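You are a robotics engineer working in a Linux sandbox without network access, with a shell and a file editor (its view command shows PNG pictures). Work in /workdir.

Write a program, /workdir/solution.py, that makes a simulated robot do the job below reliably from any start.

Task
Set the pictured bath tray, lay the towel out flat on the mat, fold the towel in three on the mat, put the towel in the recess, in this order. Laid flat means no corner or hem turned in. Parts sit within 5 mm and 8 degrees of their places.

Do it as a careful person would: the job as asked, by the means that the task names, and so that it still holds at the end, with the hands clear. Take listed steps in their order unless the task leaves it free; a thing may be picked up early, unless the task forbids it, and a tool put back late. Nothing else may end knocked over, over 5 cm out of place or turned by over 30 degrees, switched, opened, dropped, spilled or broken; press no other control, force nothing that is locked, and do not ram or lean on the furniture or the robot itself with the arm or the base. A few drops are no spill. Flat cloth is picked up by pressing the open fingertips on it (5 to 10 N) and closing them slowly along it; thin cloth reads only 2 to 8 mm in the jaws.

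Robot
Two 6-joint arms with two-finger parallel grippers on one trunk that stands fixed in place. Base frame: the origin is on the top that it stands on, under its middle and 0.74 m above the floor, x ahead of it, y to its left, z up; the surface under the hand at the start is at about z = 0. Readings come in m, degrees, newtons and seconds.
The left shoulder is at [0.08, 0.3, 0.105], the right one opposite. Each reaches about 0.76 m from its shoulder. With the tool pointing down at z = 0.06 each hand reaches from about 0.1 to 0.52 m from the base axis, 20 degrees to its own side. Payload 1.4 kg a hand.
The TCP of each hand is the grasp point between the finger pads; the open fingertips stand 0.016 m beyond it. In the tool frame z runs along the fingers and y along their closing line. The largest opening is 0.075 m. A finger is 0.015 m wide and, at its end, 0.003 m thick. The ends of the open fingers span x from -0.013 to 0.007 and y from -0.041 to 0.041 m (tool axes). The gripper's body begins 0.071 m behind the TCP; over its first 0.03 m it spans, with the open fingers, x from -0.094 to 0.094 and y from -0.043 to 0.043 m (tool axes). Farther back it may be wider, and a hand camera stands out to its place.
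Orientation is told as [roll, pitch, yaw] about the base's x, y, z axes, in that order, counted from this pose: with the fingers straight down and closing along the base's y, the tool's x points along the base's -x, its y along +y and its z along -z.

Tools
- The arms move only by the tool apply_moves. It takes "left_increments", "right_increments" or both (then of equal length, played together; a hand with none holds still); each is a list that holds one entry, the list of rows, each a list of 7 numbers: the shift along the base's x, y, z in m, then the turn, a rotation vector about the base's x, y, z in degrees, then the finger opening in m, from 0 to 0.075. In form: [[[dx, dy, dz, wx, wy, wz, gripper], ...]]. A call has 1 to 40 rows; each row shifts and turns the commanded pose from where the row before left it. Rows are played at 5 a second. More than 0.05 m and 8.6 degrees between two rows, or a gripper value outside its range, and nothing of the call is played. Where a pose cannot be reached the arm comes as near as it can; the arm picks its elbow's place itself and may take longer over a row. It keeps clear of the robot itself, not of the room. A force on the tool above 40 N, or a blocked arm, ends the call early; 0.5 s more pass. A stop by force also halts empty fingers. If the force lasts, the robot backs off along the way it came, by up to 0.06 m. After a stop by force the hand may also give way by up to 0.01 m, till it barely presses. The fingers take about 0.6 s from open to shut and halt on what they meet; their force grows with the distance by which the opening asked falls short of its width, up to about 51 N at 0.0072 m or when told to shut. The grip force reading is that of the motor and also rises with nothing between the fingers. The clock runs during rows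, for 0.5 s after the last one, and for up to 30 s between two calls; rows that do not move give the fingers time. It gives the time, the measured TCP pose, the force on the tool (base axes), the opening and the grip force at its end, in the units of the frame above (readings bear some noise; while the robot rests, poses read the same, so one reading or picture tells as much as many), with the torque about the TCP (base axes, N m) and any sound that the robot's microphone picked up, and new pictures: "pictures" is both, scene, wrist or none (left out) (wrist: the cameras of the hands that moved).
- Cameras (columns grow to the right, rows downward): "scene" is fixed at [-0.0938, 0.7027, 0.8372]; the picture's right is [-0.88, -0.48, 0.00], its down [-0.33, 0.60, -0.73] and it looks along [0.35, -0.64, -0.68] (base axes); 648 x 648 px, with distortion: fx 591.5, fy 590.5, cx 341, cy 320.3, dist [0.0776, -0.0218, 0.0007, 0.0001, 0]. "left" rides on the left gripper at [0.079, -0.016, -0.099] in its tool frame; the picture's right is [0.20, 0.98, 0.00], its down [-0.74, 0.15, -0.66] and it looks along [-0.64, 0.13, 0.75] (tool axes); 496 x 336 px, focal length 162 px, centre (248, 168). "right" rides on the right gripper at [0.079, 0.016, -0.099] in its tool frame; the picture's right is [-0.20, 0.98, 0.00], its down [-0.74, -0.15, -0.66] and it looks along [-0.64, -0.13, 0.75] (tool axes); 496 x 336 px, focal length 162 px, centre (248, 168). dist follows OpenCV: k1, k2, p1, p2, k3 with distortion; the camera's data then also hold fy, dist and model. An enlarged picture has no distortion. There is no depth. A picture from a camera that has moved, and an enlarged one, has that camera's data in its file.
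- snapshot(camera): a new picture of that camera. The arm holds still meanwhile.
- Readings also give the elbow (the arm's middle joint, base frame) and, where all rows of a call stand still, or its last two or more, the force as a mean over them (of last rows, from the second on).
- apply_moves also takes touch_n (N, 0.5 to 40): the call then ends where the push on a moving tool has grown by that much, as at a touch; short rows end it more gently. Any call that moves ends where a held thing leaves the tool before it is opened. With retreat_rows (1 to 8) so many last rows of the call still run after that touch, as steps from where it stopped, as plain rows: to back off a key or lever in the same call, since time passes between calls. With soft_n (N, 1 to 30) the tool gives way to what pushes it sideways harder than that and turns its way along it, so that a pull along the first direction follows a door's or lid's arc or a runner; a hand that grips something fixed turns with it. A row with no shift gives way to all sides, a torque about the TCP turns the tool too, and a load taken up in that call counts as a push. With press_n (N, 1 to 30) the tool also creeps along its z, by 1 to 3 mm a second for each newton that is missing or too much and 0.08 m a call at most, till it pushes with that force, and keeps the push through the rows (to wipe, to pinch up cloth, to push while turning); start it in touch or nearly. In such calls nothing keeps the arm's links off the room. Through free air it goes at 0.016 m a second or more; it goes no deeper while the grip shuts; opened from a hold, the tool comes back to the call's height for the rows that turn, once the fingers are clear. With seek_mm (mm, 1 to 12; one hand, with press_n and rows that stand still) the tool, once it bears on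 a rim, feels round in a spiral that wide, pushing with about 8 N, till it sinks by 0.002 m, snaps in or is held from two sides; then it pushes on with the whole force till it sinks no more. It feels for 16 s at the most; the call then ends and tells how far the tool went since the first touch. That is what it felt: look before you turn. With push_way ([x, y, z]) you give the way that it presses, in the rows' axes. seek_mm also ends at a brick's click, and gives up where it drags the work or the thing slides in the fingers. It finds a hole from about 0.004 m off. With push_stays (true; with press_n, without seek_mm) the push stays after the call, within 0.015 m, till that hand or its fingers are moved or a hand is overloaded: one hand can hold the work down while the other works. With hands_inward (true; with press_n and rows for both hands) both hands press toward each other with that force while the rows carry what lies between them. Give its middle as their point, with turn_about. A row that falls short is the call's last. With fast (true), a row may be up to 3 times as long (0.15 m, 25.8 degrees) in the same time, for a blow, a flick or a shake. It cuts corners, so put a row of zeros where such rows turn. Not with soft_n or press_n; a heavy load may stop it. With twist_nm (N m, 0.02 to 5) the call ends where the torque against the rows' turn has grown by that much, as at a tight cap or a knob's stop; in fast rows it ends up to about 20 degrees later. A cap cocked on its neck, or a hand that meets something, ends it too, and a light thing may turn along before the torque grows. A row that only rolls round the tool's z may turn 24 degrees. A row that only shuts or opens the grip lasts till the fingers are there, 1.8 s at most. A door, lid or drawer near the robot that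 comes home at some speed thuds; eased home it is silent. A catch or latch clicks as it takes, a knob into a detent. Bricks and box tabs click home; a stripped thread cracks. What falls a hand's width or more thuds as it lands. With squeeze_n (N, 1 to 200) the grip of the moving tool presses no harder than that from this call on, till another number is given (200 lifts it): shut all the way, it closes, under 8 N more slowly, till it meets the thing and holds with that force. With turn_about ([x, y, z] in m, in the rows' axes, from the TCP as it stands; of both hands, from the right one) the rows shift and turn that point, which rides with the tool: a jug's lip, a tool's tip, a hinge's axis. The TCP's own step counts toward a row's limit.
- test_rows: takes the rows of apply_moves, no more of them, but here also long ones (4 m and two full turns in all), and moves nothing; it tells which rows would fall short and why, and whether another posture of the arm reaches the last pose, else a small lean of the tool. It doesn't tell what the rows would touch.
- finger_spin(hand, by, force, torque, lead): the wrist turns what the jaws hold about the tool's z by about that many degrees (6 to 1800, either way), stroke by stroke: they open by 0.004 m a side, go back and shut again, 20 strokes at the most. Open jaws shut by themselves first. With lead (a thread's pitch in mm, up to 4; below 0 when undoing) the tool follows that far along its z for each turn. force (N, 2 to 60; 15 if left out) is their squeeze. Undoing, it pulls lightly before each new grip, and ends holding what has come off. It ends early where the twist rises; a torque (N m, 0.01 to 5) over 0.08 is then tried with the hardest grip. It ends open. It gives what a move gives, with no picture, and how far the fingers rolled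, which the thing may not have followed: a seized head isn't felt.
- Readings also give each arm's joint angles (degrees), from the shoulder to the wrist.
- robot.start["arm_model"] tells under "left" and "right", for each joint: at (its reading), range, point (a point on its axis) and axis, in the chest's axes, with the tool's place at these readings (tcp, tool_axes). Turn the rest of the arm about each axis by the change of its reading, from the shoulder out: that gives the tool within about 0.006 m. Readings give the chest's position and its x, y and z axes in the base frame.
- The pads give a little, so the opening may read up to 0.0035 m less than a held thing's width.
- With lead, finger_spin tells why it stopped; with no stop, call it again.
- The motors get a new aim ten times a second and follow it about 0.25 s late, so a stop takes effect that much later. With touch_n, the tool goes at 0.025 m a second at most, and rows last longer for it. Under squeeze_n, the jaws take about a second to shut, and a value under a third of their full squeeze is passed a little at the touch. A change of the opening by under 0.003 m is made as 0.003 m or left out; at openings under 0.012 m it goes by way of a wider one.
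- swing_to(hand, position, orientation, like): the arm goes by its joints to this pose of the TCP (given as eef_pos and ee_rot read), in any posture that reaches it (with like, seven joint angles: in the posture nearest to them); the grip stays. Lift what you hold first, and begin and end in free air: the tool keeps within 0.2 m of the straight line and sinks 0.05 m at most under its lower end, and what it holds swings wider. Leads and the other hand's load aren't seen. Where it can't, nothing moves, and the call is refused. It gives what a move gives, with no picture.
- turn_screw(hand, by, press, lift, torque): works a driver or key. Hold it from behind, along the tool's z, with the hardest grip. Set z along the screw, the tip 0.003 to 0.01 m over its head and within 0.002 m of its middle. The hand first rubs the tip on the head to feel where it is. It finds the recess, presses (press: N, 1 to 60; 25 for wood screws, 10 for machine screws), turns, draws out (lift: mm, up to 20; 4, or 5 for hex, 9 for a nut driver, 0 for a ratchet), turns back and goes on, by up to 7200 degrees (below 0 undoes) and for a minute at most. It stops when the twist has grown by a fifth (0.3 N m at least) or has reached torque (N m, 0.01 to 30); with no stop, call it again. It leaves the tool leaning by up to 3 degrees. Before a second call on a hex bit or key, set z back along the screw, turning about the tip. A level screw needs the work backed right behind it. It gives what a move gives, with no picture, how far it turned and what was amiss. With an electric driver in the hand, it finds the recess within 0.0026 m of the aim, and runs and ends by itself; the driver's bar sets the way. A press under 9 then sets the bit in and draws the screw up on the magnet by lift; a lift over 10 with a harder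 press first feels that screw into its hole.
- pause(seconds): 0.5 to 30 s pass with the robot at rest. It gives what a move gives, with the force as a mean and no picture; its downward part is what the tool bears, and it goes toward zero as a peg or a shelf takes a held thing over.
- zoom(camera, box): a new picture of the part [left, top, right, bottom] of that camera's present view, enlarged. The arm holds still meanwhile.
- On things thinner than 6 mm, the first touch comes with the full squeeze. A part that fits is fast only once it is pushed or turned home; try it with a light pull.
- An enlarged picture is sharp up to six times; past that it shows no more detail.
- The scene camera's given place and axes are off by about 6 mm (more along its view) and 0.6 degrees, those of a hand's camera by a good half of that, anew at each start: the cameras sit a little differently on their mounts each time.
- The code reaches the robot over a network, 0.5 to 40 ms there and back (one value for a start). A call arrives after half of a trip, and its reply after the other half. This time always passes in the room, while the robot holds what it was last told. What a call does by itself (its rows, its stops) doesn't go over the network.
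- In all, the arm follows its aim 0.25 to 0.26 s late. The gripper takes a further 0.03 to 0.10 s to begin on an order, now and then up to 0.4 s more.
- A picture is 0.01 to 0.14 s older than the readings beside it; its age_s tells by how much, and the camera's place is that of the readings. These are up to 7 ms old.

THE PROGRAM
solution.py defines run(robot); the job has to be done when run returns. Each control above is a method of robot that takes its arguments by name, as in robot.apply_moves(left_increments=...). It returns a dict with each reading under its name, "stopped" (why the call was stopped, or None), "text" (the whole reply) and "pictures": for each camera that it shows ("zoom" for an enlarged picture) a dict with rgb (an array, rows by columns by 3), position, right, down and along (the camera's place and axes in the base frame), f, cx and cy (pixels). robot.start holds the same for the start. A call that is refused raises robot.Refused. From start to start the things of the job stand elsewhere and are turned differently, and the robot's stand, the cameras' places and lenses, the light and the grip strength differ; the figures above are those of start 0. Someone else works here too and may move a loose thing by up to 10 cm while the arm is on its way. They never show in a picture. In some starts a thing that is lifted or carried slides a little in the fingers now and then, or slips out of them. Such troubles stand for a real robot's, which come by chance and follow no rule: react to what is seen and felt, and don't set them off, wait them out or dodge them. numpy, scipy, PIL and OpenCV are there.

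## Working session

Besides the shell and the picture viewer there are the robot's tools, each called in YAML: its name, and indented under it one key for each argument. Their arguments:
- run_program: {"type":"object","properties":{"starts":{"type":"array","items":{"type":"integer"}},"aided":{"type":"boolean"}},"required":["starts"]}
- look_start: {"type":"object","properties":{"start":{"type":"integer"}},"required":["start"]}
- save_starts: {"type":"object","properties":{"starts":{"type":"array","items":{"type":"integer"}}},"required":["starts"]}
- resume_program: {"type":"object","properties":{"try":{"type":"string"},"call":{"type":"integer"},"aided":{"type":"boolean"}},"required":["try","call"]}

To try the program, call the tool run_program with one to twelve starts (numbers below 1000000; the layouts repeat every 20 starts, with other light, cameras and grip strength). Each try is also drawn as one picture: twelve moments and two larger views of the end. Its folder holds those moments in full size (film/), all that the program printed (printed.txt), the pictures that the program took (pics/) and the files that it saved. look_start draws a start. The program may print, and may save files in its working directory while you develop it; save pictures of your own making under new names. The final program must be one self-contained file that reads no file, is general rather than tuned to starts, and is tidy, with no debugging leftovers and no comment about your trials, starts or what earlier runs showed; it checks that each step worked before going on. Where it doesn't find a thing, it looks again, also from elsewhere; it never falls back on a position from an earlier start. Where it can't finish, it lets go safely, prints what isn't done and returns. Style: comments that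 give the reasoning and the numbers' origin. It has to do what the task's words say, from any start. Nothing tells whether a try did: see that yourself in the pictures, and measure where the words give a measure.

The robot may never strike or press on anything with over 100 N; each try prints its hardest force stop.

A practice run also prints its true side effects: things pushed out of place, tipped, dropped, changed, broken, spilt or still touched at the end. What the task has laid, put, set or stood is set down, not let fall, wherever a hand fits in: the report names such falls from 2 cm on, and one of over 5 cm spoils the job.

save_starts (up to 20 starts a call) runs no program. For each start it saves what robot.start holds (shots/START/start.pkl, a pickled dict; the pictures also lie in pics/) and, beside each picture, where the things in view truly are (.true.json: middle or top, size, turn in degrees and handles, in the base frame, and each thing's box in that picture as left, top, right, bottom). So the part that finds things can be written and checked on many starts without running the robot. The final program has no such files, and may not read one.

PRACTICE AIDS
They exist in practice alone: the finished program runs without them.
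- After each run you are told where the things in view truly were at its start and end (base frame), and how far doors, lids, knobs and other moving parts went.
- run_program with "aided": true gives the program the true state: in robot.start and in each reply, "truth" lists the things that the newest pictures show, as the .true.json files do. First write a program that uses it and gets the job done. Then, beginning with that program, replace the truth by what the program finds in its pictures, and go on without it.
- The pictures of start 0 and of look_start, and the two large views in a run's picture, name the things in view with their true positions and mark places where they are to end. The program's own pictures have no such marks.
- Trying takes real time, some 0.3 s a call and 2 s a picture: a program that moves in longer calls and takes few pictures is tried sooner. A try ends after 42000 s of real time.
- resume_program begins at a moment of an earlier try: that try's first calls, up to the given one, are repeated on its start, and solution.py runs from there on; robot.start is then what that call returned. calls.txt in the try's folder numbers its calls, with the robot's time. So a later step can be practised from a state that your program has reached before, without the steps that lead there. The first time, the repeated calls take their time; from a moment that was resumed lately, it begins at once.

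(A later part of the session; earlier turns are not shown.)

View /workdir/v/s.png

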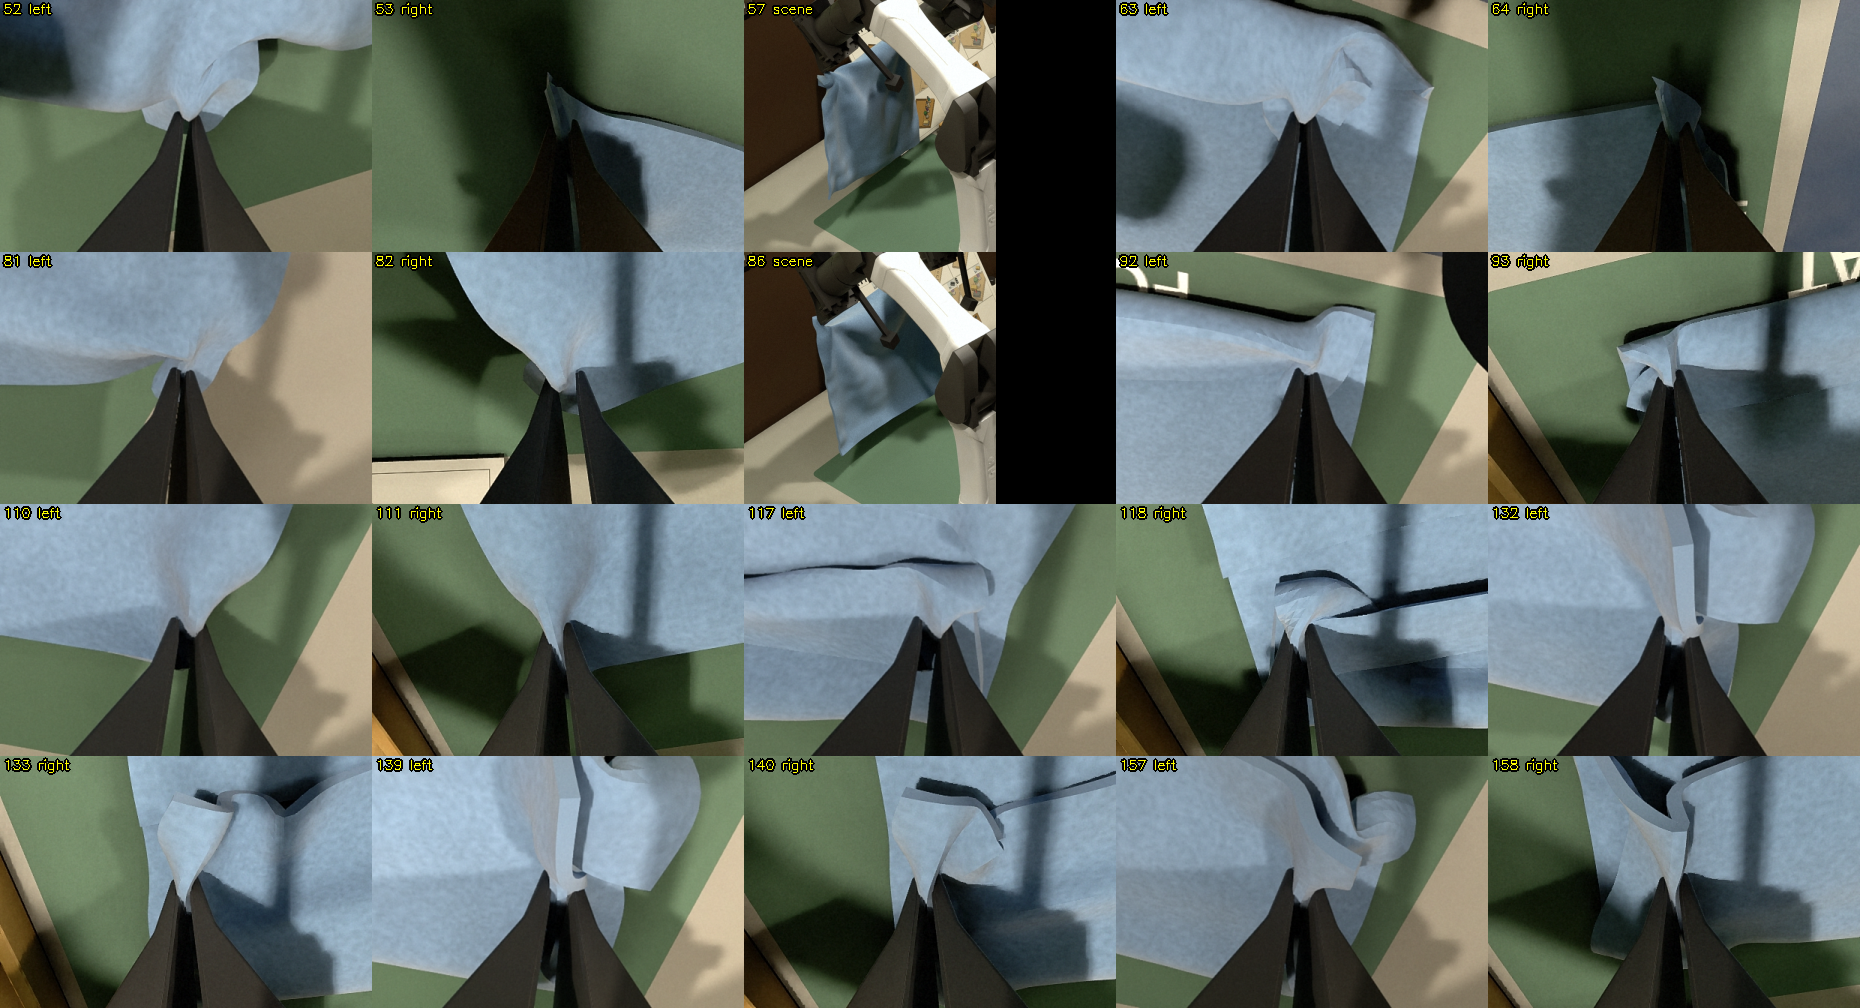

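```bash
cd /workdir; ls; ls src dev runs; wc -l src/*.py dev/*.py; cat src/a_geometry.py
```

```text
dev
pics
runs
shots
solution.py
src
start0
v
dev:
a1.py
a2.py
a3.py
build.py
core0.py
core1.py
dry.py
e1.py
e2.py
e3.py
e4.py
fake.py
fakecloth.py
grip.pkl
kin0.py
lib.py
model.py
mont.py
reach.py
rec.py
t1.py
t2.py
t3.py
t4.py
t5.py
trk.pkl
trk0.py
trk1.py
vis0.py

runs:
002_start6
003_start16
004_start0
004_start16
004_start19
004_start8
005_start0
005_start15
006_start0
007_start0
007_start15
007_start2
007_start6
008_start0
008_start1
008_start10
008_start11
008_start2
008_start3
008_start4
008_start5
008_start6
008_start7
008_start8
008_start9

src:
a_geometry.py
b_vision.py
c_motion.py
   306 src/a_geometry.py
   390 src/b_vision.py
   321 src/c_motion.py
    15 dev/a1.py
    62 dev/a2.py
    24 dev/a3.py
     8 dev/build.py
    92 dev/core0.py
   117 dev/core1.py
    11 dev/dry.py
    24 dev/e1.py
    27 dev/e2.py
    19 dev/e3.py
   124 dev/e4.py
    31 dev/fake.py
     6 dev/fakecloth.py
    18 dev/kin0.py
    66 dev/lib.py
     1 dev/model.py
    13 dev/mont.py
    13 dev/reach.py
    25 dev/rec.py
    12 dev/t1.py
     9 dev/t2.py
     6 dev/t3.py
    13 dev/t4.py
     6 dev/t5.py
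    91 dev/trk0.py
    66 dev/trk1.py
    24 dev/vis0.py
  1940 total
import copy
import itertools
import math

import cv2
import numpy as np
from scipy import ndimage
from scipy.spatial.transform import Rotation

# Lengths are in metres and angles in radians unless a name or comment says degrees.
# A pose is a 4x4 matrix in the base frame.
DEG = math.pi / 180
UP = np.array([0.0, 0.0, 1.0])
FULL_OPEN = 0.075
TIP = 0.016  # the fingertips stand this far beyond the TCP


class Trouble(Exception):
    """A step could not be done; the text says which."""


# ---------------------------------------------------------------- geometry

def rot(vector):
    return cv2.Rodrigues(np.asarray(vector, float))[0]


def rotvec(matrix):
    return Rotation.from_matrix(matrix).as_rotvec()


def pose(place, axes=None):
    result = np.eye(4)
    result[:3, 3] = place
    if axes is not None:
        result[:3, :3] = axes
    return result


def flat_pose(x, y, yaw, z=0.0):
    return pose([x, y, z], rot(yaw * UP))


def apply(frame, points):
    return np.asarray(points, float) @ frame[:3, :3].T + frame[:3, 3]


def inverse(frame):
    return pose(-frame[:3, :3].T @ frame[:3, 3], frame[:3, :3].T)


def nudged(frame, step):
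    """The pose shifted by step[:3] and turned about its own origin by step[3:] (base axes)."""
    return pose(frame[:3, 3] + step[:3], rot(step[3:]) @ frame[:3, :3])


def shifted(frame, shift):
    return pose(frame[:3, 3] + shift, frame[:3, :3])


def between(start, end, share):
    turn = rotvec(end[:3, :3] @ start[:3, :3].T)
    return nudged(start, share * np.r_[end[:3, 3] - start[:3, 3], turn])


def norm(vector):
    return float(np.linalg.norm(vector))


def unit(vector):
    return np.asarray(vector, float) / max(norm(vector), 1e-12)


def heading(vector):
    return math.atan2(vector[1], vector[0])


def level(angle):
    return np.array([math.cos(angle), math.sin(angle), 0.0])


def wrap(angle, period=2 * math.pi):
    return (angle + period / 2) % period - period / 2


def tool_axes(yaw, tilt=0.0, toward=None):
    """Fingers down, turned by yaw, then leant by tilt so that they point toward a heading."""
    toward = yaw if toward is None else toward
    return rot(tilt * level(toward - 90 * DEG)) @ rot(yaw * UP) @ np.diag([-1.0, 1.0, -1.0])


def box_corners(xs, ys, zs):
    return np.array(list(itertools.product(xs, ys, zs)), float)


def solid_distance(gaps):
    """Signed distance to a solid from the gaps to its pairs of faces (last axis)."""
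    return np.linalg.norm(np.maximum(gaps, 0), axis=-1) + np.minimum(gaps.max(axis=-1), 0)


def hand_solids(width):
    """Convex parts of the hand in the tool frame: two wedge fingers and the body.

    Tip and body sizes are from the robot's description, the wedges from its pictures."""
    wedge = np.vstack([box_corners((-0.008, 0.007), (0, 0.003), (TIP,)),
                       box_corners((-0.085, 0.007), (0, 0.022), (-0.062, -0.075))])
    fingers = [(wedge + [0, width / 2, 0]) * [1, side, 1] for side in (-1, 1)]
    return fingers + [box_corners((-0.09, -0.003), (-0.043, 0.043), (-0.064, -0.1))]


def hand_skin():
    """Points about 1 cm apart on these solids with shut fingers, and the side each opens to."""
    points = [(x, side * y, TIP - 0.078 * share, side) for share in np.linspace(0, 1, 9)
              for x in np.linspace(-0.008 - 0.077 * share, 0.007, 2 + round(7 * share))
              for y in (0, 0.003 + 0.019 * share) for side in (-1, 1)]
    points += itertools.product(np.linspace(-0.09, -0.003, 7), np.linspace(-0.043, 0.043, 7), (-0.064, -0.095), [0])
    return np.array(points)


HAND_SKIN = hand_skin()


# ---------------------------------------------------------------- the arm

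class Arm:
    """One arm: base yaw, three pitches, wrist yaw and roll.

    Joint vectors are motor angles. `error` holds what the calibration has learnt of how the
    real arm differs from them, so `hand` and `solve` deal in true poses."""

    # With these motor angles the upper arm stands upright and the tool points along +x.
    STRAIGHT = np.radians([0, 0, 90, 0, 90, 0])
    AXES = np.array([[0, 0, 1], [0, 1, 0], [0, 1, 0], [0, 1, 0], [0, 0, 1], [1, 0, 0]], float)
    # One sigma of the unknowns: joint zeros (the description's 2 to 6 degrees), sag per N m
    # of four joints, the camera's seat (shift, turn) and the arm's foot (shift, lean).
    ERROR_SIGMA = np.r_[[2.5 * DEG] * 6, np.radians([0.3, 0.3, 1.0, 1.0]),
                        [0.0035] * 3, [0.4 * DEG] * 3, [0.0015] * 3, [0.2 * DEG] * 2]

    def __init__(self, name, start):
        self.name = name
        model = start["arm_model"][name]
        self.used = [i for i, axis in enumerate(model["axis"]) if any(axis)]
        self.limits = np.radians(model["range"])[self.used]
        frame, points, axes = pose(start["chest position"]), [], []
        for i, angle in zip(self.used, self.STRAIGHT):
            axis, point = unit(model["axis"][i]), np.array(model["point"][i])
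            points.append(apply(frame, point))
            axes.append(frame[:3, :3] @ axis)
            turn = rot(axis * (angle - model["at"][i] * DEG))
            frame = frame @ pose(point - turn @ point, turn)
        self.signs = np.sign(np.sum(np.array(axes) * self.AXES, axis=1))
        points[4] = points[5] = np.array([points[4][0], points[0][1], points[5][2]])  # where both axes cross
        self.foot = points[0]
        self.links = np.diff(points + [apply(frame, model["tcp"])], axis=0) * [1, 0, 1]
        self.error = np.zeros(len(self.ERROR_SIGMA))
        # Friction stops each joint about this far short of its command.
        self.lag = np.radians([0.33, 0.8, 0.9, 0.45, 0.4, 0.7])
        self.read(start)
        self.command = self.q.copy()
        self.grip = min(self.width, FULL_OPEN)
        self.mount = inverse(self.chain(self.q)[0]) @ camera_pose(start["pictures"][name])

    def read(self, reply):
        axes = Rotation.from_euler("xyz", reply[self.name + "_ee_rot"], degrees=True).as_matrix()
        self.read_pose(pose(reply[self.name + "_eef_pos"], axes @ tool_axes(0)),
                       np.radians(reply[self.name + "_joint angles"])[self.used])
        self.width = reply[self.name + "_gripper_width"]

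    def read_pose(self, tool, rough):
        """Poses are read ten times finer than the joints, so the angles are taken from them."""
        fine = self.unchain(tool)
        self.q = fine if fine is not None and np.abs(fine - rough).max() < 2 * DEG else rough

    def chain(self, q):
        """Tool pose, joint points and joint axes of a perfect arm."""
        axes, place, points, hinges = np.eye(3), self.foot, [], []
        for axis, link, sign, angle in zip(self.AXES, self.links, self.signs, q - self.STRAIGHT):
            points.append(place)
            hinges.append(sign * axes @ axis)
            axes = axes @ rot(axis * sign * angle)
            place = place + axes @ link
        tool = axes @ np.array([[0, 0, 1.0], [0, 1, 0], [-1, 0, 0]])
        return pose(place, tool), np.array(points), np.array(hinges)

    def unchain(self, tool):
        """The inverse of `chain` with the elbow up, or None."""
        wrist = apply(tool, [self.links[5][2], 0, -self.links[5][0]]) - self.foot
        swing = heading(wrist)
        along, across, up = rot(-swing * UP) @ tool[:3, 2]
        pitch, yaw = math.atan2(-up, along), math.asin(np.clip(across, -1, 1))
        r = math.hypot(*wrist[:2]) - self.links[0][0] - self.links[3][0] * math.cos(pitch)
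        z = wrist[2] - self.links[0][2] + self.links[3][0] * math.sin(pitch)
        upper, fore = norm(self.links[1]), norm(self.links[2])
        cosine = (r * r + z * z - upper * upper - fore * fore) / (2 * upper * fore)
        if abs(cosine) > 1:
            return None
        bend = math.acos(cosine)
        shoulder = math.atan2(r, z) - math.atan2(fore * math.sin(bend), upper + fore * cosine)
        elbow = bend - math.atan2(self.links[2][0], self.links[2][2])
        closing = (rot(swing * UP) @ rot([0, pitch, 0]) @ rot(yaw * UP)).T @ tool[:3, 1]
        angles = [swing, shoulder, elbow, wrap(pitch - shoulder - elbow), yaw,
                  math.atan2(closing[2], closing[1])]
        return self.STRAIGHT + self.signs * angles

    def load(self, q):
        """Rough gravity torque (N m) on the three pitches and the wrist yaw; sag grows with it."""
        _, shoulder, elbow, wrist, yaw, _ = (q - self.STRAIGHT) * self.signs
        pitch = shoulder + elbow + wrist
        hand = 1.5 * math.cos(pitch) * math.cos(yaw)
        fore = hand + 5.0 * math.cos(shoulder + elbow - 0.24)
        return np.array([fore + 8.3 * math.sin(shoulder), fore, hand,
                         -self.signs[4] * math.sin(pitch) * math.sin(yaw)])

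    def slip(self, q):
        """True joint angles less the motors' angles."""
        return self.error[:6] + np.r_[0, self.error[6:10] * self.load(q), 0]

    def stand(self):
        """Shift and lean of the whole arm about its foot."""
        lean = rot(np.r_[self.error[19:21], 0])
        return pose(self.foot + self.error[16:19] - lean @ self.foot, lean)

    def hand(self, q=None):
        q = self.q if q is None else q
        return self.stand() @ self.chain(q + self.slip(q))[0]

    def camera(self, q=None):
        return self.hand(q) @ nudged(self.mount, self.error[10:16])

    def camera_slopes(self, q):
        """How the camera shifts and turns with each entry of `error`."""
        tool, points, hinges = self.chain(q + self.slip(q))
        eye = apply(tool, self.mount[:3, 3])
        joints = np.vstack([np.cross(hinges, eye - points).T, hinges.T])
        lean = np.vstack([np.cross(np.eye(3)[:2], eye - self.foot).T, np.eye(3)[:, :2]])
        return np.hstack([joints, joints[:, 1:5] * self.load(q), np.kron(np.eye(2), tool[:3, :3]),
                          np.eye(6)[:, :3], lean])

    def solve(self, tool, margin=2.5 * DEG):
        """Motor angles that put the real hand at this pose, or None."""
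        true = self.unchain(inverse(self.stand()) @ tool)
        if true is None:
            return None
        q = true - self.slip(true - self.slip(true))
        # A nearly straight elbow (14 degrees) makes the joints race, so it counts as a limit.
        inside = (q > self.limits[:, 0] + margin).all() and (q < self.limits[:, 1] - margin).all()
        return q if inside and q[2] > 28 * DEG else None

    def bearing(self, place):
        return heading(np.asarray(place[:2]) - self.foot[:2])

    def links_as_balls(self, q):
        """Balls (x, y, z, radius) round the camera with its stalk, the motors and the links."""
        tool, joints, hinges = self.chain(q + self.slip(q))
        eye = self.mount[:3, 3]
        local = [[*(eye + [0.003, 0, -0.004]), 0.019], [*(eye * [0.65, 1, 1.08]), 0.012],
                 [*(eye * [0.3, 1, 1.08]), 0.012], [-0.044, 0, -0.125, 0.04]]
        balls = [[*apply(tool, ball[:3]), ball[3]] for ball in local]
        balls += [[*joints[4], 0.04], [*(joints[4] + 0.06 * self.signs[4] * hinges[4]), 0.037]]
        for a, b in zip(joints[1:3], joints[2:4]):
            balls += [[*(a + share * (b - a)), 0.048] for share in (0.25, 0.5, 0.75, 1)]
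        return np.array(balls)

    def outline(self, q, width):
        """The whole arm as balls; those on the hand's skin are points."""
        skin = apply(self.hand(q), HAND_SKIN[:, :3] + HAND_SKIN[:, 3:] * [0, width / 2, 0])
        return np.vstack([np.column_stack([skin, np.zeros(len(skin))]), self.links_as_balls(q)])

    def bulk(self, q):
        """The whole arm as a few balls."""
        hand = apply(self.hand(q), [[-0.005, 0, -0.01], [-0.045, 0, -0.075]])
        return np.vstack([np.column_stack([hand, [0.045, 0.068]]), self.links_as_balls(q)])

    def aims(self, path):
        """Commands for a path of postures: each joint is sent past its aim by its friction's lag."""
        place, commands = self.q, [self.command]
        for q in path:
            moves = abs(q - place) > 0.06 * DEG
            commands.append(np.where(moves, q + self.lag * np.sign(q - place), commands[-1]))
            place = np.where(moves, q, place)
        return commands

    def anchor(self, before, commands):
        """Infer the standing command from where the joints came to rest, as it cannot be read.

        A joint that was last sent one way lags on that side; without known commands (after
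        a stop or a press) its own movement tells the side."""
        if commands is None:
            side = np.where(abs(self.q - before) > 0.15 * DEG, np.sign(self.q - before), 0)
        else:
            side = np.zeros(6)
            for step in np.diff(commands, axis=0):
                side = np.where(step != 0, np.sign(step), side)
        self.command = self.q + np.where(side != 0, side * self.lag, np.clip(self.command - before, -self.lag, self.lag))

    def rows(self, commands, grips):
        tools = [self.chain(q)[0] for q in commands]
        return [[*(b[:3, 3] - a[:3, 3]), *(rotvec(b[:3, :3] @ a[:3, :3].T) / DEG), grip]
                for a, b, grip in zip(tools, tools[1:], grips)]


def camera_pose(picture):
    u, _, v = np.linalg.svd(np.array([picture["right"], picture["down"], picture["along"]]).T)
    return pose(picture["position"], u @ v)
```

```bash
cd /workdir; cat src/b_vision.py
```

```text
# ---------------------------------------------------------------- pictures

BALL = np.array([unit(way) for way in itertools.product((-1, 0, 1), repeat=3) if any(way)])


class View:
    """A picture with the pose of its camera and a mask of what the own hand hides."""

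    def __init__(self, picture, frame, white=None):
        self.frame = frame
        self.rgb = np.asarray(picture["rgb"])
        self.size = np.array(self.rgb.shape[1::-1])
        self.focal = np.array([picture["f"], picture.get("fy", picture["f"])])
        self.centre = np.array([picture["cx"], picture["cy"]])
        self.dist = picture.get("dist")
        self.smooth = cv2.GaussianBlur(self.rgb.astype(np.float32), (0, 0), 0.7)
        self.white = self.find_white() if white is None else white
        self.hidden = np.zeros(self.rgb.shape[:2], np.float32)
        self.fitted = False  # whether tray or mat have confirmed the pose

    def find_white(self):
        """The table's colour: the commonest bright, unclipped, nearly grey one."""
        pixels = self.smooth[::3, ::3].reshape(-1, 3)
        red, blue, _ = tint(pixels, np.ones(3)).T
        grey = (abs(red - 0.03) < 0.13) & (abs(blue + 0.15) < 0.22)
        grey &= (pixels.max(axis=1) < 245) & (pixels[:, 1] > 90)
        return np.median(pixels[grey], axis=0) if grey.sum() > 50 else np.array([180.0, 175, 150])

    def at(self, frame):
        other = copy.copy(self)
        other.frame = frame
        return other

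    @property
    def eye(self):
        return self.frame[:3, 3]

    def depth(self, points):
        return (np.asarray(points) - self.eye) @ self.frame[:3, 2]

    def project(self, points):
        local = (np.asarray(points) - self.eye) @ self.frame[:3, :3]
        flat = local[..., :2] / np.maximum(local[..., 2:], 1e-3)
        if self.dist is not None:  # the tangential terms are below a tenth of a pixel
            square = np.minimum(np.sum(flat * flat, axis=-1, keepdims=True), 1.5)
            flat = flat * (1 + square * (self.dist[0] + square * (self.dist[1] + square * self.dist[4])))
        return flat * self.focal + self.centre

    def on_plane(self, pixels, z):
        """Where the pixels' rays meet a level plane (for cameras without distortion)."""
        flat = (np.asarray(pixels, float) - self.centre) / self.focal
        rays = np.concatenate([flat, np.ones_like(flat[..., :1])], axis=-1) @ self.frame[:3, :3].T
        return self.eye + rays * (z - self.eye[2]) / np.minimum(rays[..., 2:], -1e-3)

    def sample(self, pixels, image=None):
        image = self.smooth if image is None else image
        grid = np.clip(pixels - 0.5, -9, 9999).astype(np.float32).reshape(-1, pixels.shape[-2], 2)
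        values = cv2.remap(image, grid, None, cv2.INTER_LINEAR, borderMode=cv2.BORDER_REPLICATE)
        return values.reshape(pixels.shape[:-1] + image.shape[2:])

    def shows(self, pixels):
        inside = ((pixels > 1) & (pixels < self.size - 1)).all(axis=-1)
        return inside & (self.sample(pixels, self.hidden) < 0.1)

    def hide(self, points, rim=0.002):
        """Mask a convex solid, with a rim for the error of its place."""
        if self.depth(points).min() > 0.005:
            hull = cv2.convexHull(np.clip(self.project(points) - 0.5, -9999, 9999).round().astype(np.int32))
            cv2.fillConvexPoly(self.hidden, hull, 1.0)
            thickness = 2 * rim * self.focal[0] / self.depth(points).mean()
            cv2.polylines(self.hidden, [hull], True, 1.0, max(1, round(thickness)))

    def hide_balls(self, balls):
        for *centre, radius in balls:
            if self.depth(centre) > 1.3 * radius:
                self.hide(centre + radius * BALL)

    def tint(self, pixels):
        return tint(self.sample(pixels), self.white)


def tint(rgb, white):
    """Log red/green, log blue/green and log brightness against the table's colour.

    The first two hardly change in shadow or with the camera's colour cast."""
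    logs = np.log((rgb + 6.0) / (white + 6.0))
    return np.stack([logs[..., 0] - logs[..., 1], logs[..., 2] - logs[..., 1], logs[..., 1]], axis=-1)


def above(value, limit, softness):
    return np.clip((value - limit) / (2 * softness) + 0.5, 0, 1)


def like_wood(t):
    return above(t[..., 0] - t[..., 1], 0.35, 0.12) * above(t[..., 0], 0.0, 0.05)


def like_mat(t):
    return above(-t[..., 0], 0.17, 0.06) * above(-t[..., 1], -0.16, 0.05)


def like_towel(t):
    return above(t[..., 1], 0.17, 0.06) * above(t[..., 1] - t[..., 0], 0.26, 0.08)


def table_grid(x_range, y_range, step):
    """Points on the table; the first index runs along x, the second along y."""
    x, y = np.meshgrid(np.arange(*x_range, step), np.arange(*y_range, step), indexing="ij")
    return np.stack([x, y, np.zeros_like(x)], axis=-1)


# ---------------------------------------------------------------- fitting models to edges

# What an edge of a model looks like, going outward across it.
ANY_EDGE, WOOD_ENDS, WOOD_DARKENS, MAT_ENDS, HOLLOW_ENDS = range(5)


def find_edges(view, pixels, normals, kinds, reach):
    """For each sample, the offset along its normal to the best edge within its reach (or NaN)."""
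    span = math.ceil(reach.max()) + 2
    steps = np.arange(-span, span + 0.1, 0.5)
    line = pixels[:, None] + steps[None, :, None] * normals[:, None]
    along = normals[:, None, ::-1] * [1, -1]
    colours = sum(view.sample(line + k * along) for k in (-1, 0, 1)) / 3
    steps, kinds = steps[4:-4], kinds[:, None]
    change = colours[:, 5:-3] - colours[:, 3:-5]
    inner, outer = tint(colours[:, :-8], view.white), tint(colours[:, 8:], view.white)
    brighter = change.sum(axis=2) / math.sqrt(3)
    slope = np.select([kinds == WOOD_DARKENS, kinds == HOLLOW_ENDS], [-brighter, brighter],
                      np.linalg.norm(change, axis=2))
    warm_in, warm_out = inner[..., 0] - inner[..., 1], outer[..., 0] - outer[..., 1]
    fitting = np.select(
        [kinds == WOOD_ENDS, kinds == WOOD_DARKENS, kinds == MAT_ENDS, kinds == HOLLOW_ENDS],
        [(warm_in > 0.2) & (warm_in > warm_out + 0.13), warm_in > 0.2,
         (inner[..., 0] < -0.12) & (outer[..., 0] > inner[..., 0] + 0.06),
         (warm_in > 0.15) & (warm_out > 0.15)], True)
    fitting &= (slope >= np.roll(slope, 1, axis=1)) & (slope >= np.roll(slope, -1, axis=1))
    fitting &= view.shows(line[:, 4:-4]) & (abs(steps) < reach[:, None])
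    # Grain grows with the root of the brightness; beyond 3 times the grain, nearness counts more.
    strength = slope / np.sqrt(colours[:, 4:-4].mean(axis=2) + 10)
    score = np.minimum(strength, 2.4 + 0.2 * strength) * np.exp(-0.7 * (steps / reach[:, None]) ** 2) * fitting
    rows, best = np.arange(len(pixels)), np.clip(score.argmax(axis=1), 1, len(steps) - 2)
    before, peak, after = slope[rows, best - 1], slope[rows, best], slope[rows, best + 1]
    offsets = steps[best] + 0.25 * (before - after) / np.minimum(before - 2 * peak + after, -1e-6)
    return np.where(score[rows, best] > 0.5, offsets, np.nan)


def slopes_of(function, x):
    value = function(x)
    return value, np.stack([(function(x + 1e-6 * e) - value) / 1e-6 for e in np.eye(len(x))], axis=-1)


def fit_edges(model, prior, start=None, doubt=1.0):
    """Fit unknowns x (mean zero, covariance `prior`) so that a model's edges lie on the pictures'.

    model(x) yields (view, pixels_of, normals, kinds, pixels per metre) for each picture.
    The search narrows round by round from `doubt` times the prior's spread. Returns x, its
    covariance and the number of samples in view and of those that found their edge."""
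    x = np.zeros(len(prior)) if start is None else start.copy()
    pull, covariance, count, found = np.linalg.inv(prior), prior, 0, 0
    for share in (1.0, 0.6, 0.3, 0.1, 0.0):
        parts, count = [], 0
        for view, pixels_of, normals, kinds, scale in model(x):
            pixels, slopes = slopes_of(pixels_of, x)
            keep = view.shows(pixels) if len(pixels) else np.zeros(0, bool)
            if not keep.any():
                continue
            slopes = np.einsum("ni,nij->nj", normals, slopes)[keep]
            # Edges are good to a quarter of a pixel and the models to a quarter of a millimetre.
            noise = np.hypot(0.25, 0.00025 * scale[keep])
            spread = doubt * share * np.sqrt(np.einsum("ni,ij,nj->n", slopes, prior, slopes))
            reach = np.minimum(2.5 * spread + 1 + 3.5 * noise, 30)
            offsets = find_edges(view, pixels[keep], normals[keep], kinds[keep], reach)
            good = np.isfinite(offsets)
            parts.append(np.column_stack([offsets, noise, reach, slopes])[good])
            count += keep.sum()
        data = np.vstack(parts) if parts else np.zeros((0, 3 + len(x)))
        offsets, noise, reach, slopes = data[:, 0], data[:, 1], data[:, 2], data[:, 3:]
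        step = np.zeros(len(x))
        for tolerance in (1.0, 0.5, 0.3, 0.2, 0.15, 0.15):
            misses = offsets - slopes @ step
            # Neighbouring samples err together, so each counts as a ninth of a measurement.
            weights = 1 / (1 + (misses / np.maximum(noise, tolerance * reach)) ** 2) / (3 * noise) ** 2
            covariance = np.linalg.inv(pull + slopes.T @ (weights[:, None] * slopes))
            step = covariance @ (slopes.T @ (weights * offsets) - pull @ x)
        x = x + step
        found = int(np.sum(abs(offsets - slopes @ step) < 2.5 * noise))
    return x, covariance, int(count), found


def outward(view, points, tangents):
    """Outward picture normals of an outline that runs anticlockwise seen from above."""
    along = view.project(points + 1e-4 * tangents) - view.project(points)
    along /= np.linalg.norm(along, axis=1, keepdims=True) + 1e-12
    return along[:, ::-1] * [-1, 1]


# ---------------------------------------------------------------- tray and mat

# The tray in its own frame: x along its length toward the mouthwash hole, y toward the recess.
# Outer sizes are the product's; the hollows were measured in enlarged pictures.
TRAY_HALF = np.array([0.175, 0.125])
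TRAY_TOP = 0.024
ROW_Y = -0.072
HOLE_X = {"mouthwash": 0.1365, "lotion": 0.0743, "bath oil": 0.012, "tub": -0.0582}
POCKET_X, POCKET_HALF = -0.135, np.array([0.027, 0.0382])
RECESS_Y, RECESS_HALF, RECESS_FLOOR = 0.049, np.array([0.1667, 0.0677]), 0.006
MAT_HALF = 0.185


def rectangle(centre, half, z, step, trim):
    """Points and tangents along a rectangle, anticlockwise, leaving out its rounded corners."""
    corners = np.asarray(centre) + np.asarray(half) * [[-1, -1], [1, -1], [1, 1], [-1, 1]]
    rows = []
    for a, b in zip(corners, np.roll(corners, -1, axis=0)):
        way = unit(b - a)
        rows += [[*(a + s * way), z, *way, 0] for s in np.arange(trim, norm(b - a) - trim, step)]
    return np.array(rows)


def circle(centre, radius, z, count):
    turn = np.linspace(0, 2 * math.pi, count, endpoint=False)
    cos, sin = np.cos(turn), np.sin(turn)
    return np.column_stack([centre[0] + radius * cos, centre[1] + radius * sin, z + 0 * cos, -sin, cos, 0 * cos])


# The hollows have a 2 mm chamfer; its lower edge is the one that shows.
TRAY_RIM = rectangle((0, 0), TRAY_HALF, TRAY_TOP - 0.0004, 0.006, 0.008)
TRAY_HOLLOWS = np.vstack(
    [rectangle((0, RECESS_Y), RECESS_HALF, TRAY_TOP - 0.002, 0.006, 0.008),
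     rectangle((POCKET_X, ROW_Y), POCKET_HALF, TRAY_TOP - 0.002, 0.004, 0.004)]
    + [circle((x, ROW_Y), 0.0216 if name == "tub" else 0.0163, TRAY_TOP - 0.002, 20)
       for name, x in HOLE_X.items()])
MAT_RIM = rectangle((0, 0), (MAT_HALF, MAT_HALF), 0.0, 0.006, 0.016)


def inside_rectangle(points, place, half):
    """Distance inside (positive) a rectangle at place = (x, y, yaw)."""
    local = apply(inverse(flat_pose(*place)), points)
    return np.min(half - abs(local[..., :2]), axis=-1)


def card_clearance(points, tray):
    """Rough distance to the instruction card, which leans back behind the tray's far end."""
    x, y, z = np.moveaxis(apply(inverse(tray), points), -1, 0)
    gaps = np.stack([0.93 * (0.18 + 0.39 * z - x), abs(y - 0.035) - 0.195, z - 0.275], axis=-1)
    return solid_distance(gaps)


class Survey:
    """A Kalman filter over both arms' errors and the places of tray and mat.

    Every hand picture that shows some of their edges improves it, and gets its own exact pose."""

    # What the arm model leaves unexplained in one picture, and how far the tray may creep.
    PICTURE_NOISE = np.r_[[0.0009] * 3, [0.17 * DEG] * 3, 0.0002, 0.0002, 0.03 * DEG, [1e-5] * 3]

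    def __init__(self, arms, tray, mat):
        self.arms = arms
        self.places = np.r_[tray, mat]
        # The scene camera's 6 mm and 0.6 degrees make about 2 cm on the table.
        sigma = np.r_[Arm.ERROR_SIGMA, Arm.ERROR_SIGMA, [0.02, 0.02, 3 * DEG] * 2]
        self.covariance = np.diag(sigma ** 2)

    @property
    def tray(self):
        return flat_pose(*self.places[:3])

    @property
    def mat(self):
        return flat_pose(*self.places[3:])

    def doubt_tray(self):
        """Forget how exactly the tray's place was known."""
        self.covariance[-6:-3, -6:-3] += np.diag([0.03, 0.03, 8 * DEG]) ** 2

    def locate(self, view, arm, q):
        """The view with its camera's pose fitted to tray and mat, and whether the fit is sound."""
        count = len(Arm.ERROR_SIGMA)
        slopes = np.zeros((12, len(self.covariance)))
        first = self.arms.index(arm) * count
        slopes[:6, first:first + count] = arm.camera_slopes(q)
        slopes[6:, -6:] = np.eye(6)
        prior = slopes @ self.covariance @ slopes.T + np.diag(self.PICTURE_NOISE ** 2)
        vague = np.sqrt(np.diag(prior)[[0, 1, 2, 6, 7, 9, 10]].max()) > 0.03 or self.spread(view, prior) > 5
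        start = self.fit_areas(view, prior) if vague else None
        doubt = min(1.0, 3 / max(self.spread(view, prior), 1e-6)) if vague else 1.0
        x, covariance, seen, found = fit_edges(lambda x: [self.edges(view, x)], prior, start, doubt)
        pull = np.linalg.inv(prior)
        # 45 is far out for a chi-square of 12 degrees of freedom.
        if found < 25 or found < 0.35 * seen or x @ pull @ x > 45:
            return view, False
        gain = self.covariance @ slopes.T @ pull
        change = gain @ x
        self.covariance = self.covariance - gain @ (prior - covariance) @ gain.T
        for k, each in enumerate(self.arms):
            each.error = each.error + change[k * count:(k + 1) * count]
        # Hand back the pose as measured against the tray's filtered place.
        fitted = flat_pose(*(self.places[:3] + x[6:9]))
        self.places = self.places + change[-6:]
        return view.at(self.tray @ inverse(fitted) @ nudged(view.frame, x[:6])), True

    def spread(self, view, prior):
        """How far off the expected edges may be, in pixels of a whole picture."""
        _, pixels_of, normals, _, _ = self.edges(view, np.zeros(12))
        pixels, slopes = slopes_of(pixels_of, np.zeros(12))
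        keep = view.shows(pixels) if len(pixels) else []
        slopes = np.einsum("ni,nij->nj", normals, slopes)[keep]
        if not len(slopes):
            return 0.0
        spreads = np.sqrt(np.einsum("ni,ij,nj->n", slopes, prior, slopes))
        return float(np.percentile(spreads, 80)) * min(1.0, 170 / view.focal[0])

    def edges(self, view, x):
        seen = view.at(nudged(view.frame, x[:6]))
        tray, mat = flat_pose(*(self.places[:3] + x[6:9])), flat_pose(*(self.places[3:] + x[9:]))
        samples = np.vstack([TRAY_RIM, TRAY_HOLLOWS, MAT_RIM])
        on_mat = (np.arange(len(samples)) >= len(samples) - len(MAT_RIM))[:, None]
        points = np.where(on_mat, apply(mat, samples[:, :3]), apply(tray, samples[:, :3]))
        tangents = np.where(on_mat, samples[:, 3:] @ mat[:3, :3].T, samples[:, 3:] @ tray[:3, :3].T)
        sight = seen.eye - points
        facing = np.sum(np.cross(tangents, UP) * sight, axis=1) > 0
        kinds = np.where(on_mat[:, 0], MAT_ENDS, HOLLOW_ENDS)
        kinds[:len(TRAY_RIM)] = np.where(facing[:len(TRAY_RIM)], WOOD_DARKENS, WOOD_ENDS)
        # The tray hides the mat's rim behind it, and the card stands on a part of it.
        grazing = points + sight * (TRAY_TOP + 0.003) / np.maximum(sight[:, 2:], 1e-3)
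        covered = inside_rectangle(grazing, self.places[:3] + x[6:9], TRAY_HALF) > -0.002
        covered |= card_clearance(points, tray) < 0.004
        keep = (seen.depth(points) > 0.02) & ~(on_mat[:, 0] & covered)
        local, on_mat = samples[keep, :3], on_mat[keep]

        def pixels_of(x):
            placed = np.where(on_mat, apply(flat_pose(*(self.places[3:] + x[9:])), local),
                              apply(flat_pose(*(self.places[:3] + x[6:9])), local))
            return view.at(nudged(view.frame, x[:6])).project(placed)

        normals = outward(seen, points[keep], tangents[keep])
        return view, pixels_of, normals, kinds[keep], view.focal[0] / seen.depth(points[keep])

    def fit_areas(self, view, prior):
        """A first fit, from afar: lay the tray on the wooden pixels and the mat on the green ones."""
        pixels = np.stack(np.meshgrid(*[np.arange(3.0, n, 6) for n in view.size]), axis=-1).reshape(-1, 2)
        colours = view.tint(pixels)
        ground = view.on_plane(pixels, 0.0)
        keep = view.shows(pixels) & (colours[:, 2] > -1.1) & (like_towel(colours) < 0.5)
        keep &= np.linalg.norm(ground - view.eye, axis=1) < 0.8
        pixels, colours = pixels[keep], colours[keep]
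        labels = np.r_[like_wood(colours), like_mat(colours)]
        x, pull = np.zeros(12), np.linalg.inv(prior)

        def depths(x):
            seen = view.at(nudged(view.frame, x[:6]))
            tray = [inside_rectangle(seen.on_plane(pixels, z), self.places[:3] + x[6:9], TRAY_HALF)
                    for z in (0.0, TRAY_TOP)]
            mat = inside_rectangle(seen.on_plane(pixels, 0.0), self.places[3:] + x[9:], MAT_HALF)
            return np.r_[np.maximum(*tray), np.where(tray[1] > 0, np.minimum(mat, -tray[1]), mat)]

        for blur in (0.015, 0.015, 0.012, 0.01, 0.008, 0.006, 0.005, 0.004, 0.003, 0.003):
            depth, slopes = slopes_of(depths, x)
            share = 0.5 + 0.5 * np.tanh(depth / blur / 2)
            slopes = slopes * (share * (1 - share) / blur)[:, None]
            x = x + np.linalg.solve(pull + slopes.T @ slopes, slopes.T @ (labels - share) - pull @ x)
        return x


def find_rectangle(views, likeness, half, z):
    """(x, y, yaw) of the rectangle of this colour within reach, or None; hidden parts do no harm."""
    step = 0.005
    grid = table_grid((0.0, 0.7), (-0.75, 0.75), step)
    votes, voters = 0.0, 1e-6
    for view in views:
        pixels = view.project(grid + z * UP)
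        colours = view.tint(pixels)
        # Dark things (motors, the wall) say nothing of what lies behind them.
        voting = view.shows(pixels) & (view.depth(grid) > 0.02) & (colours[..., 2] > -1.1)
        votes, voters = votes + voting * likeness(colours), voters + voting
    mask = np.minimum(2 * votes / voters, 1).astype(np.float32)
    reach = step * math.ceil((norm(half) + 0.04) / step)
    patch = table_grid((-reach, reach + step / 2), (-reach, reach + step / 2), step)
    best = (0.4 * 4 * half[0] * half[1] / step ** 2, None)  # at least 40 % of it must show
    for yaw in np.radians(np.arange(-90, 90, 3) if half[0] != half[1] else np.arange(-45, 45, 3)):
        depth = inside_rectangle(patch, (0, 0, yaw), half)
        kernel = np.where(depth > 0, 1.0, -1.0 * (depth > -0.03)).astype(np.float32)
        score = cv2.filter2D(mask, -1, kernel, borderType=cv2.BORDER_CONSTANT)
        cell = np.unravel_index(score.argmax(), score.shape)
        if score[cell] > best[0]:
            best = (score[cell], np.r_[grid[cell][:2], yaw])
    return best[1]
```

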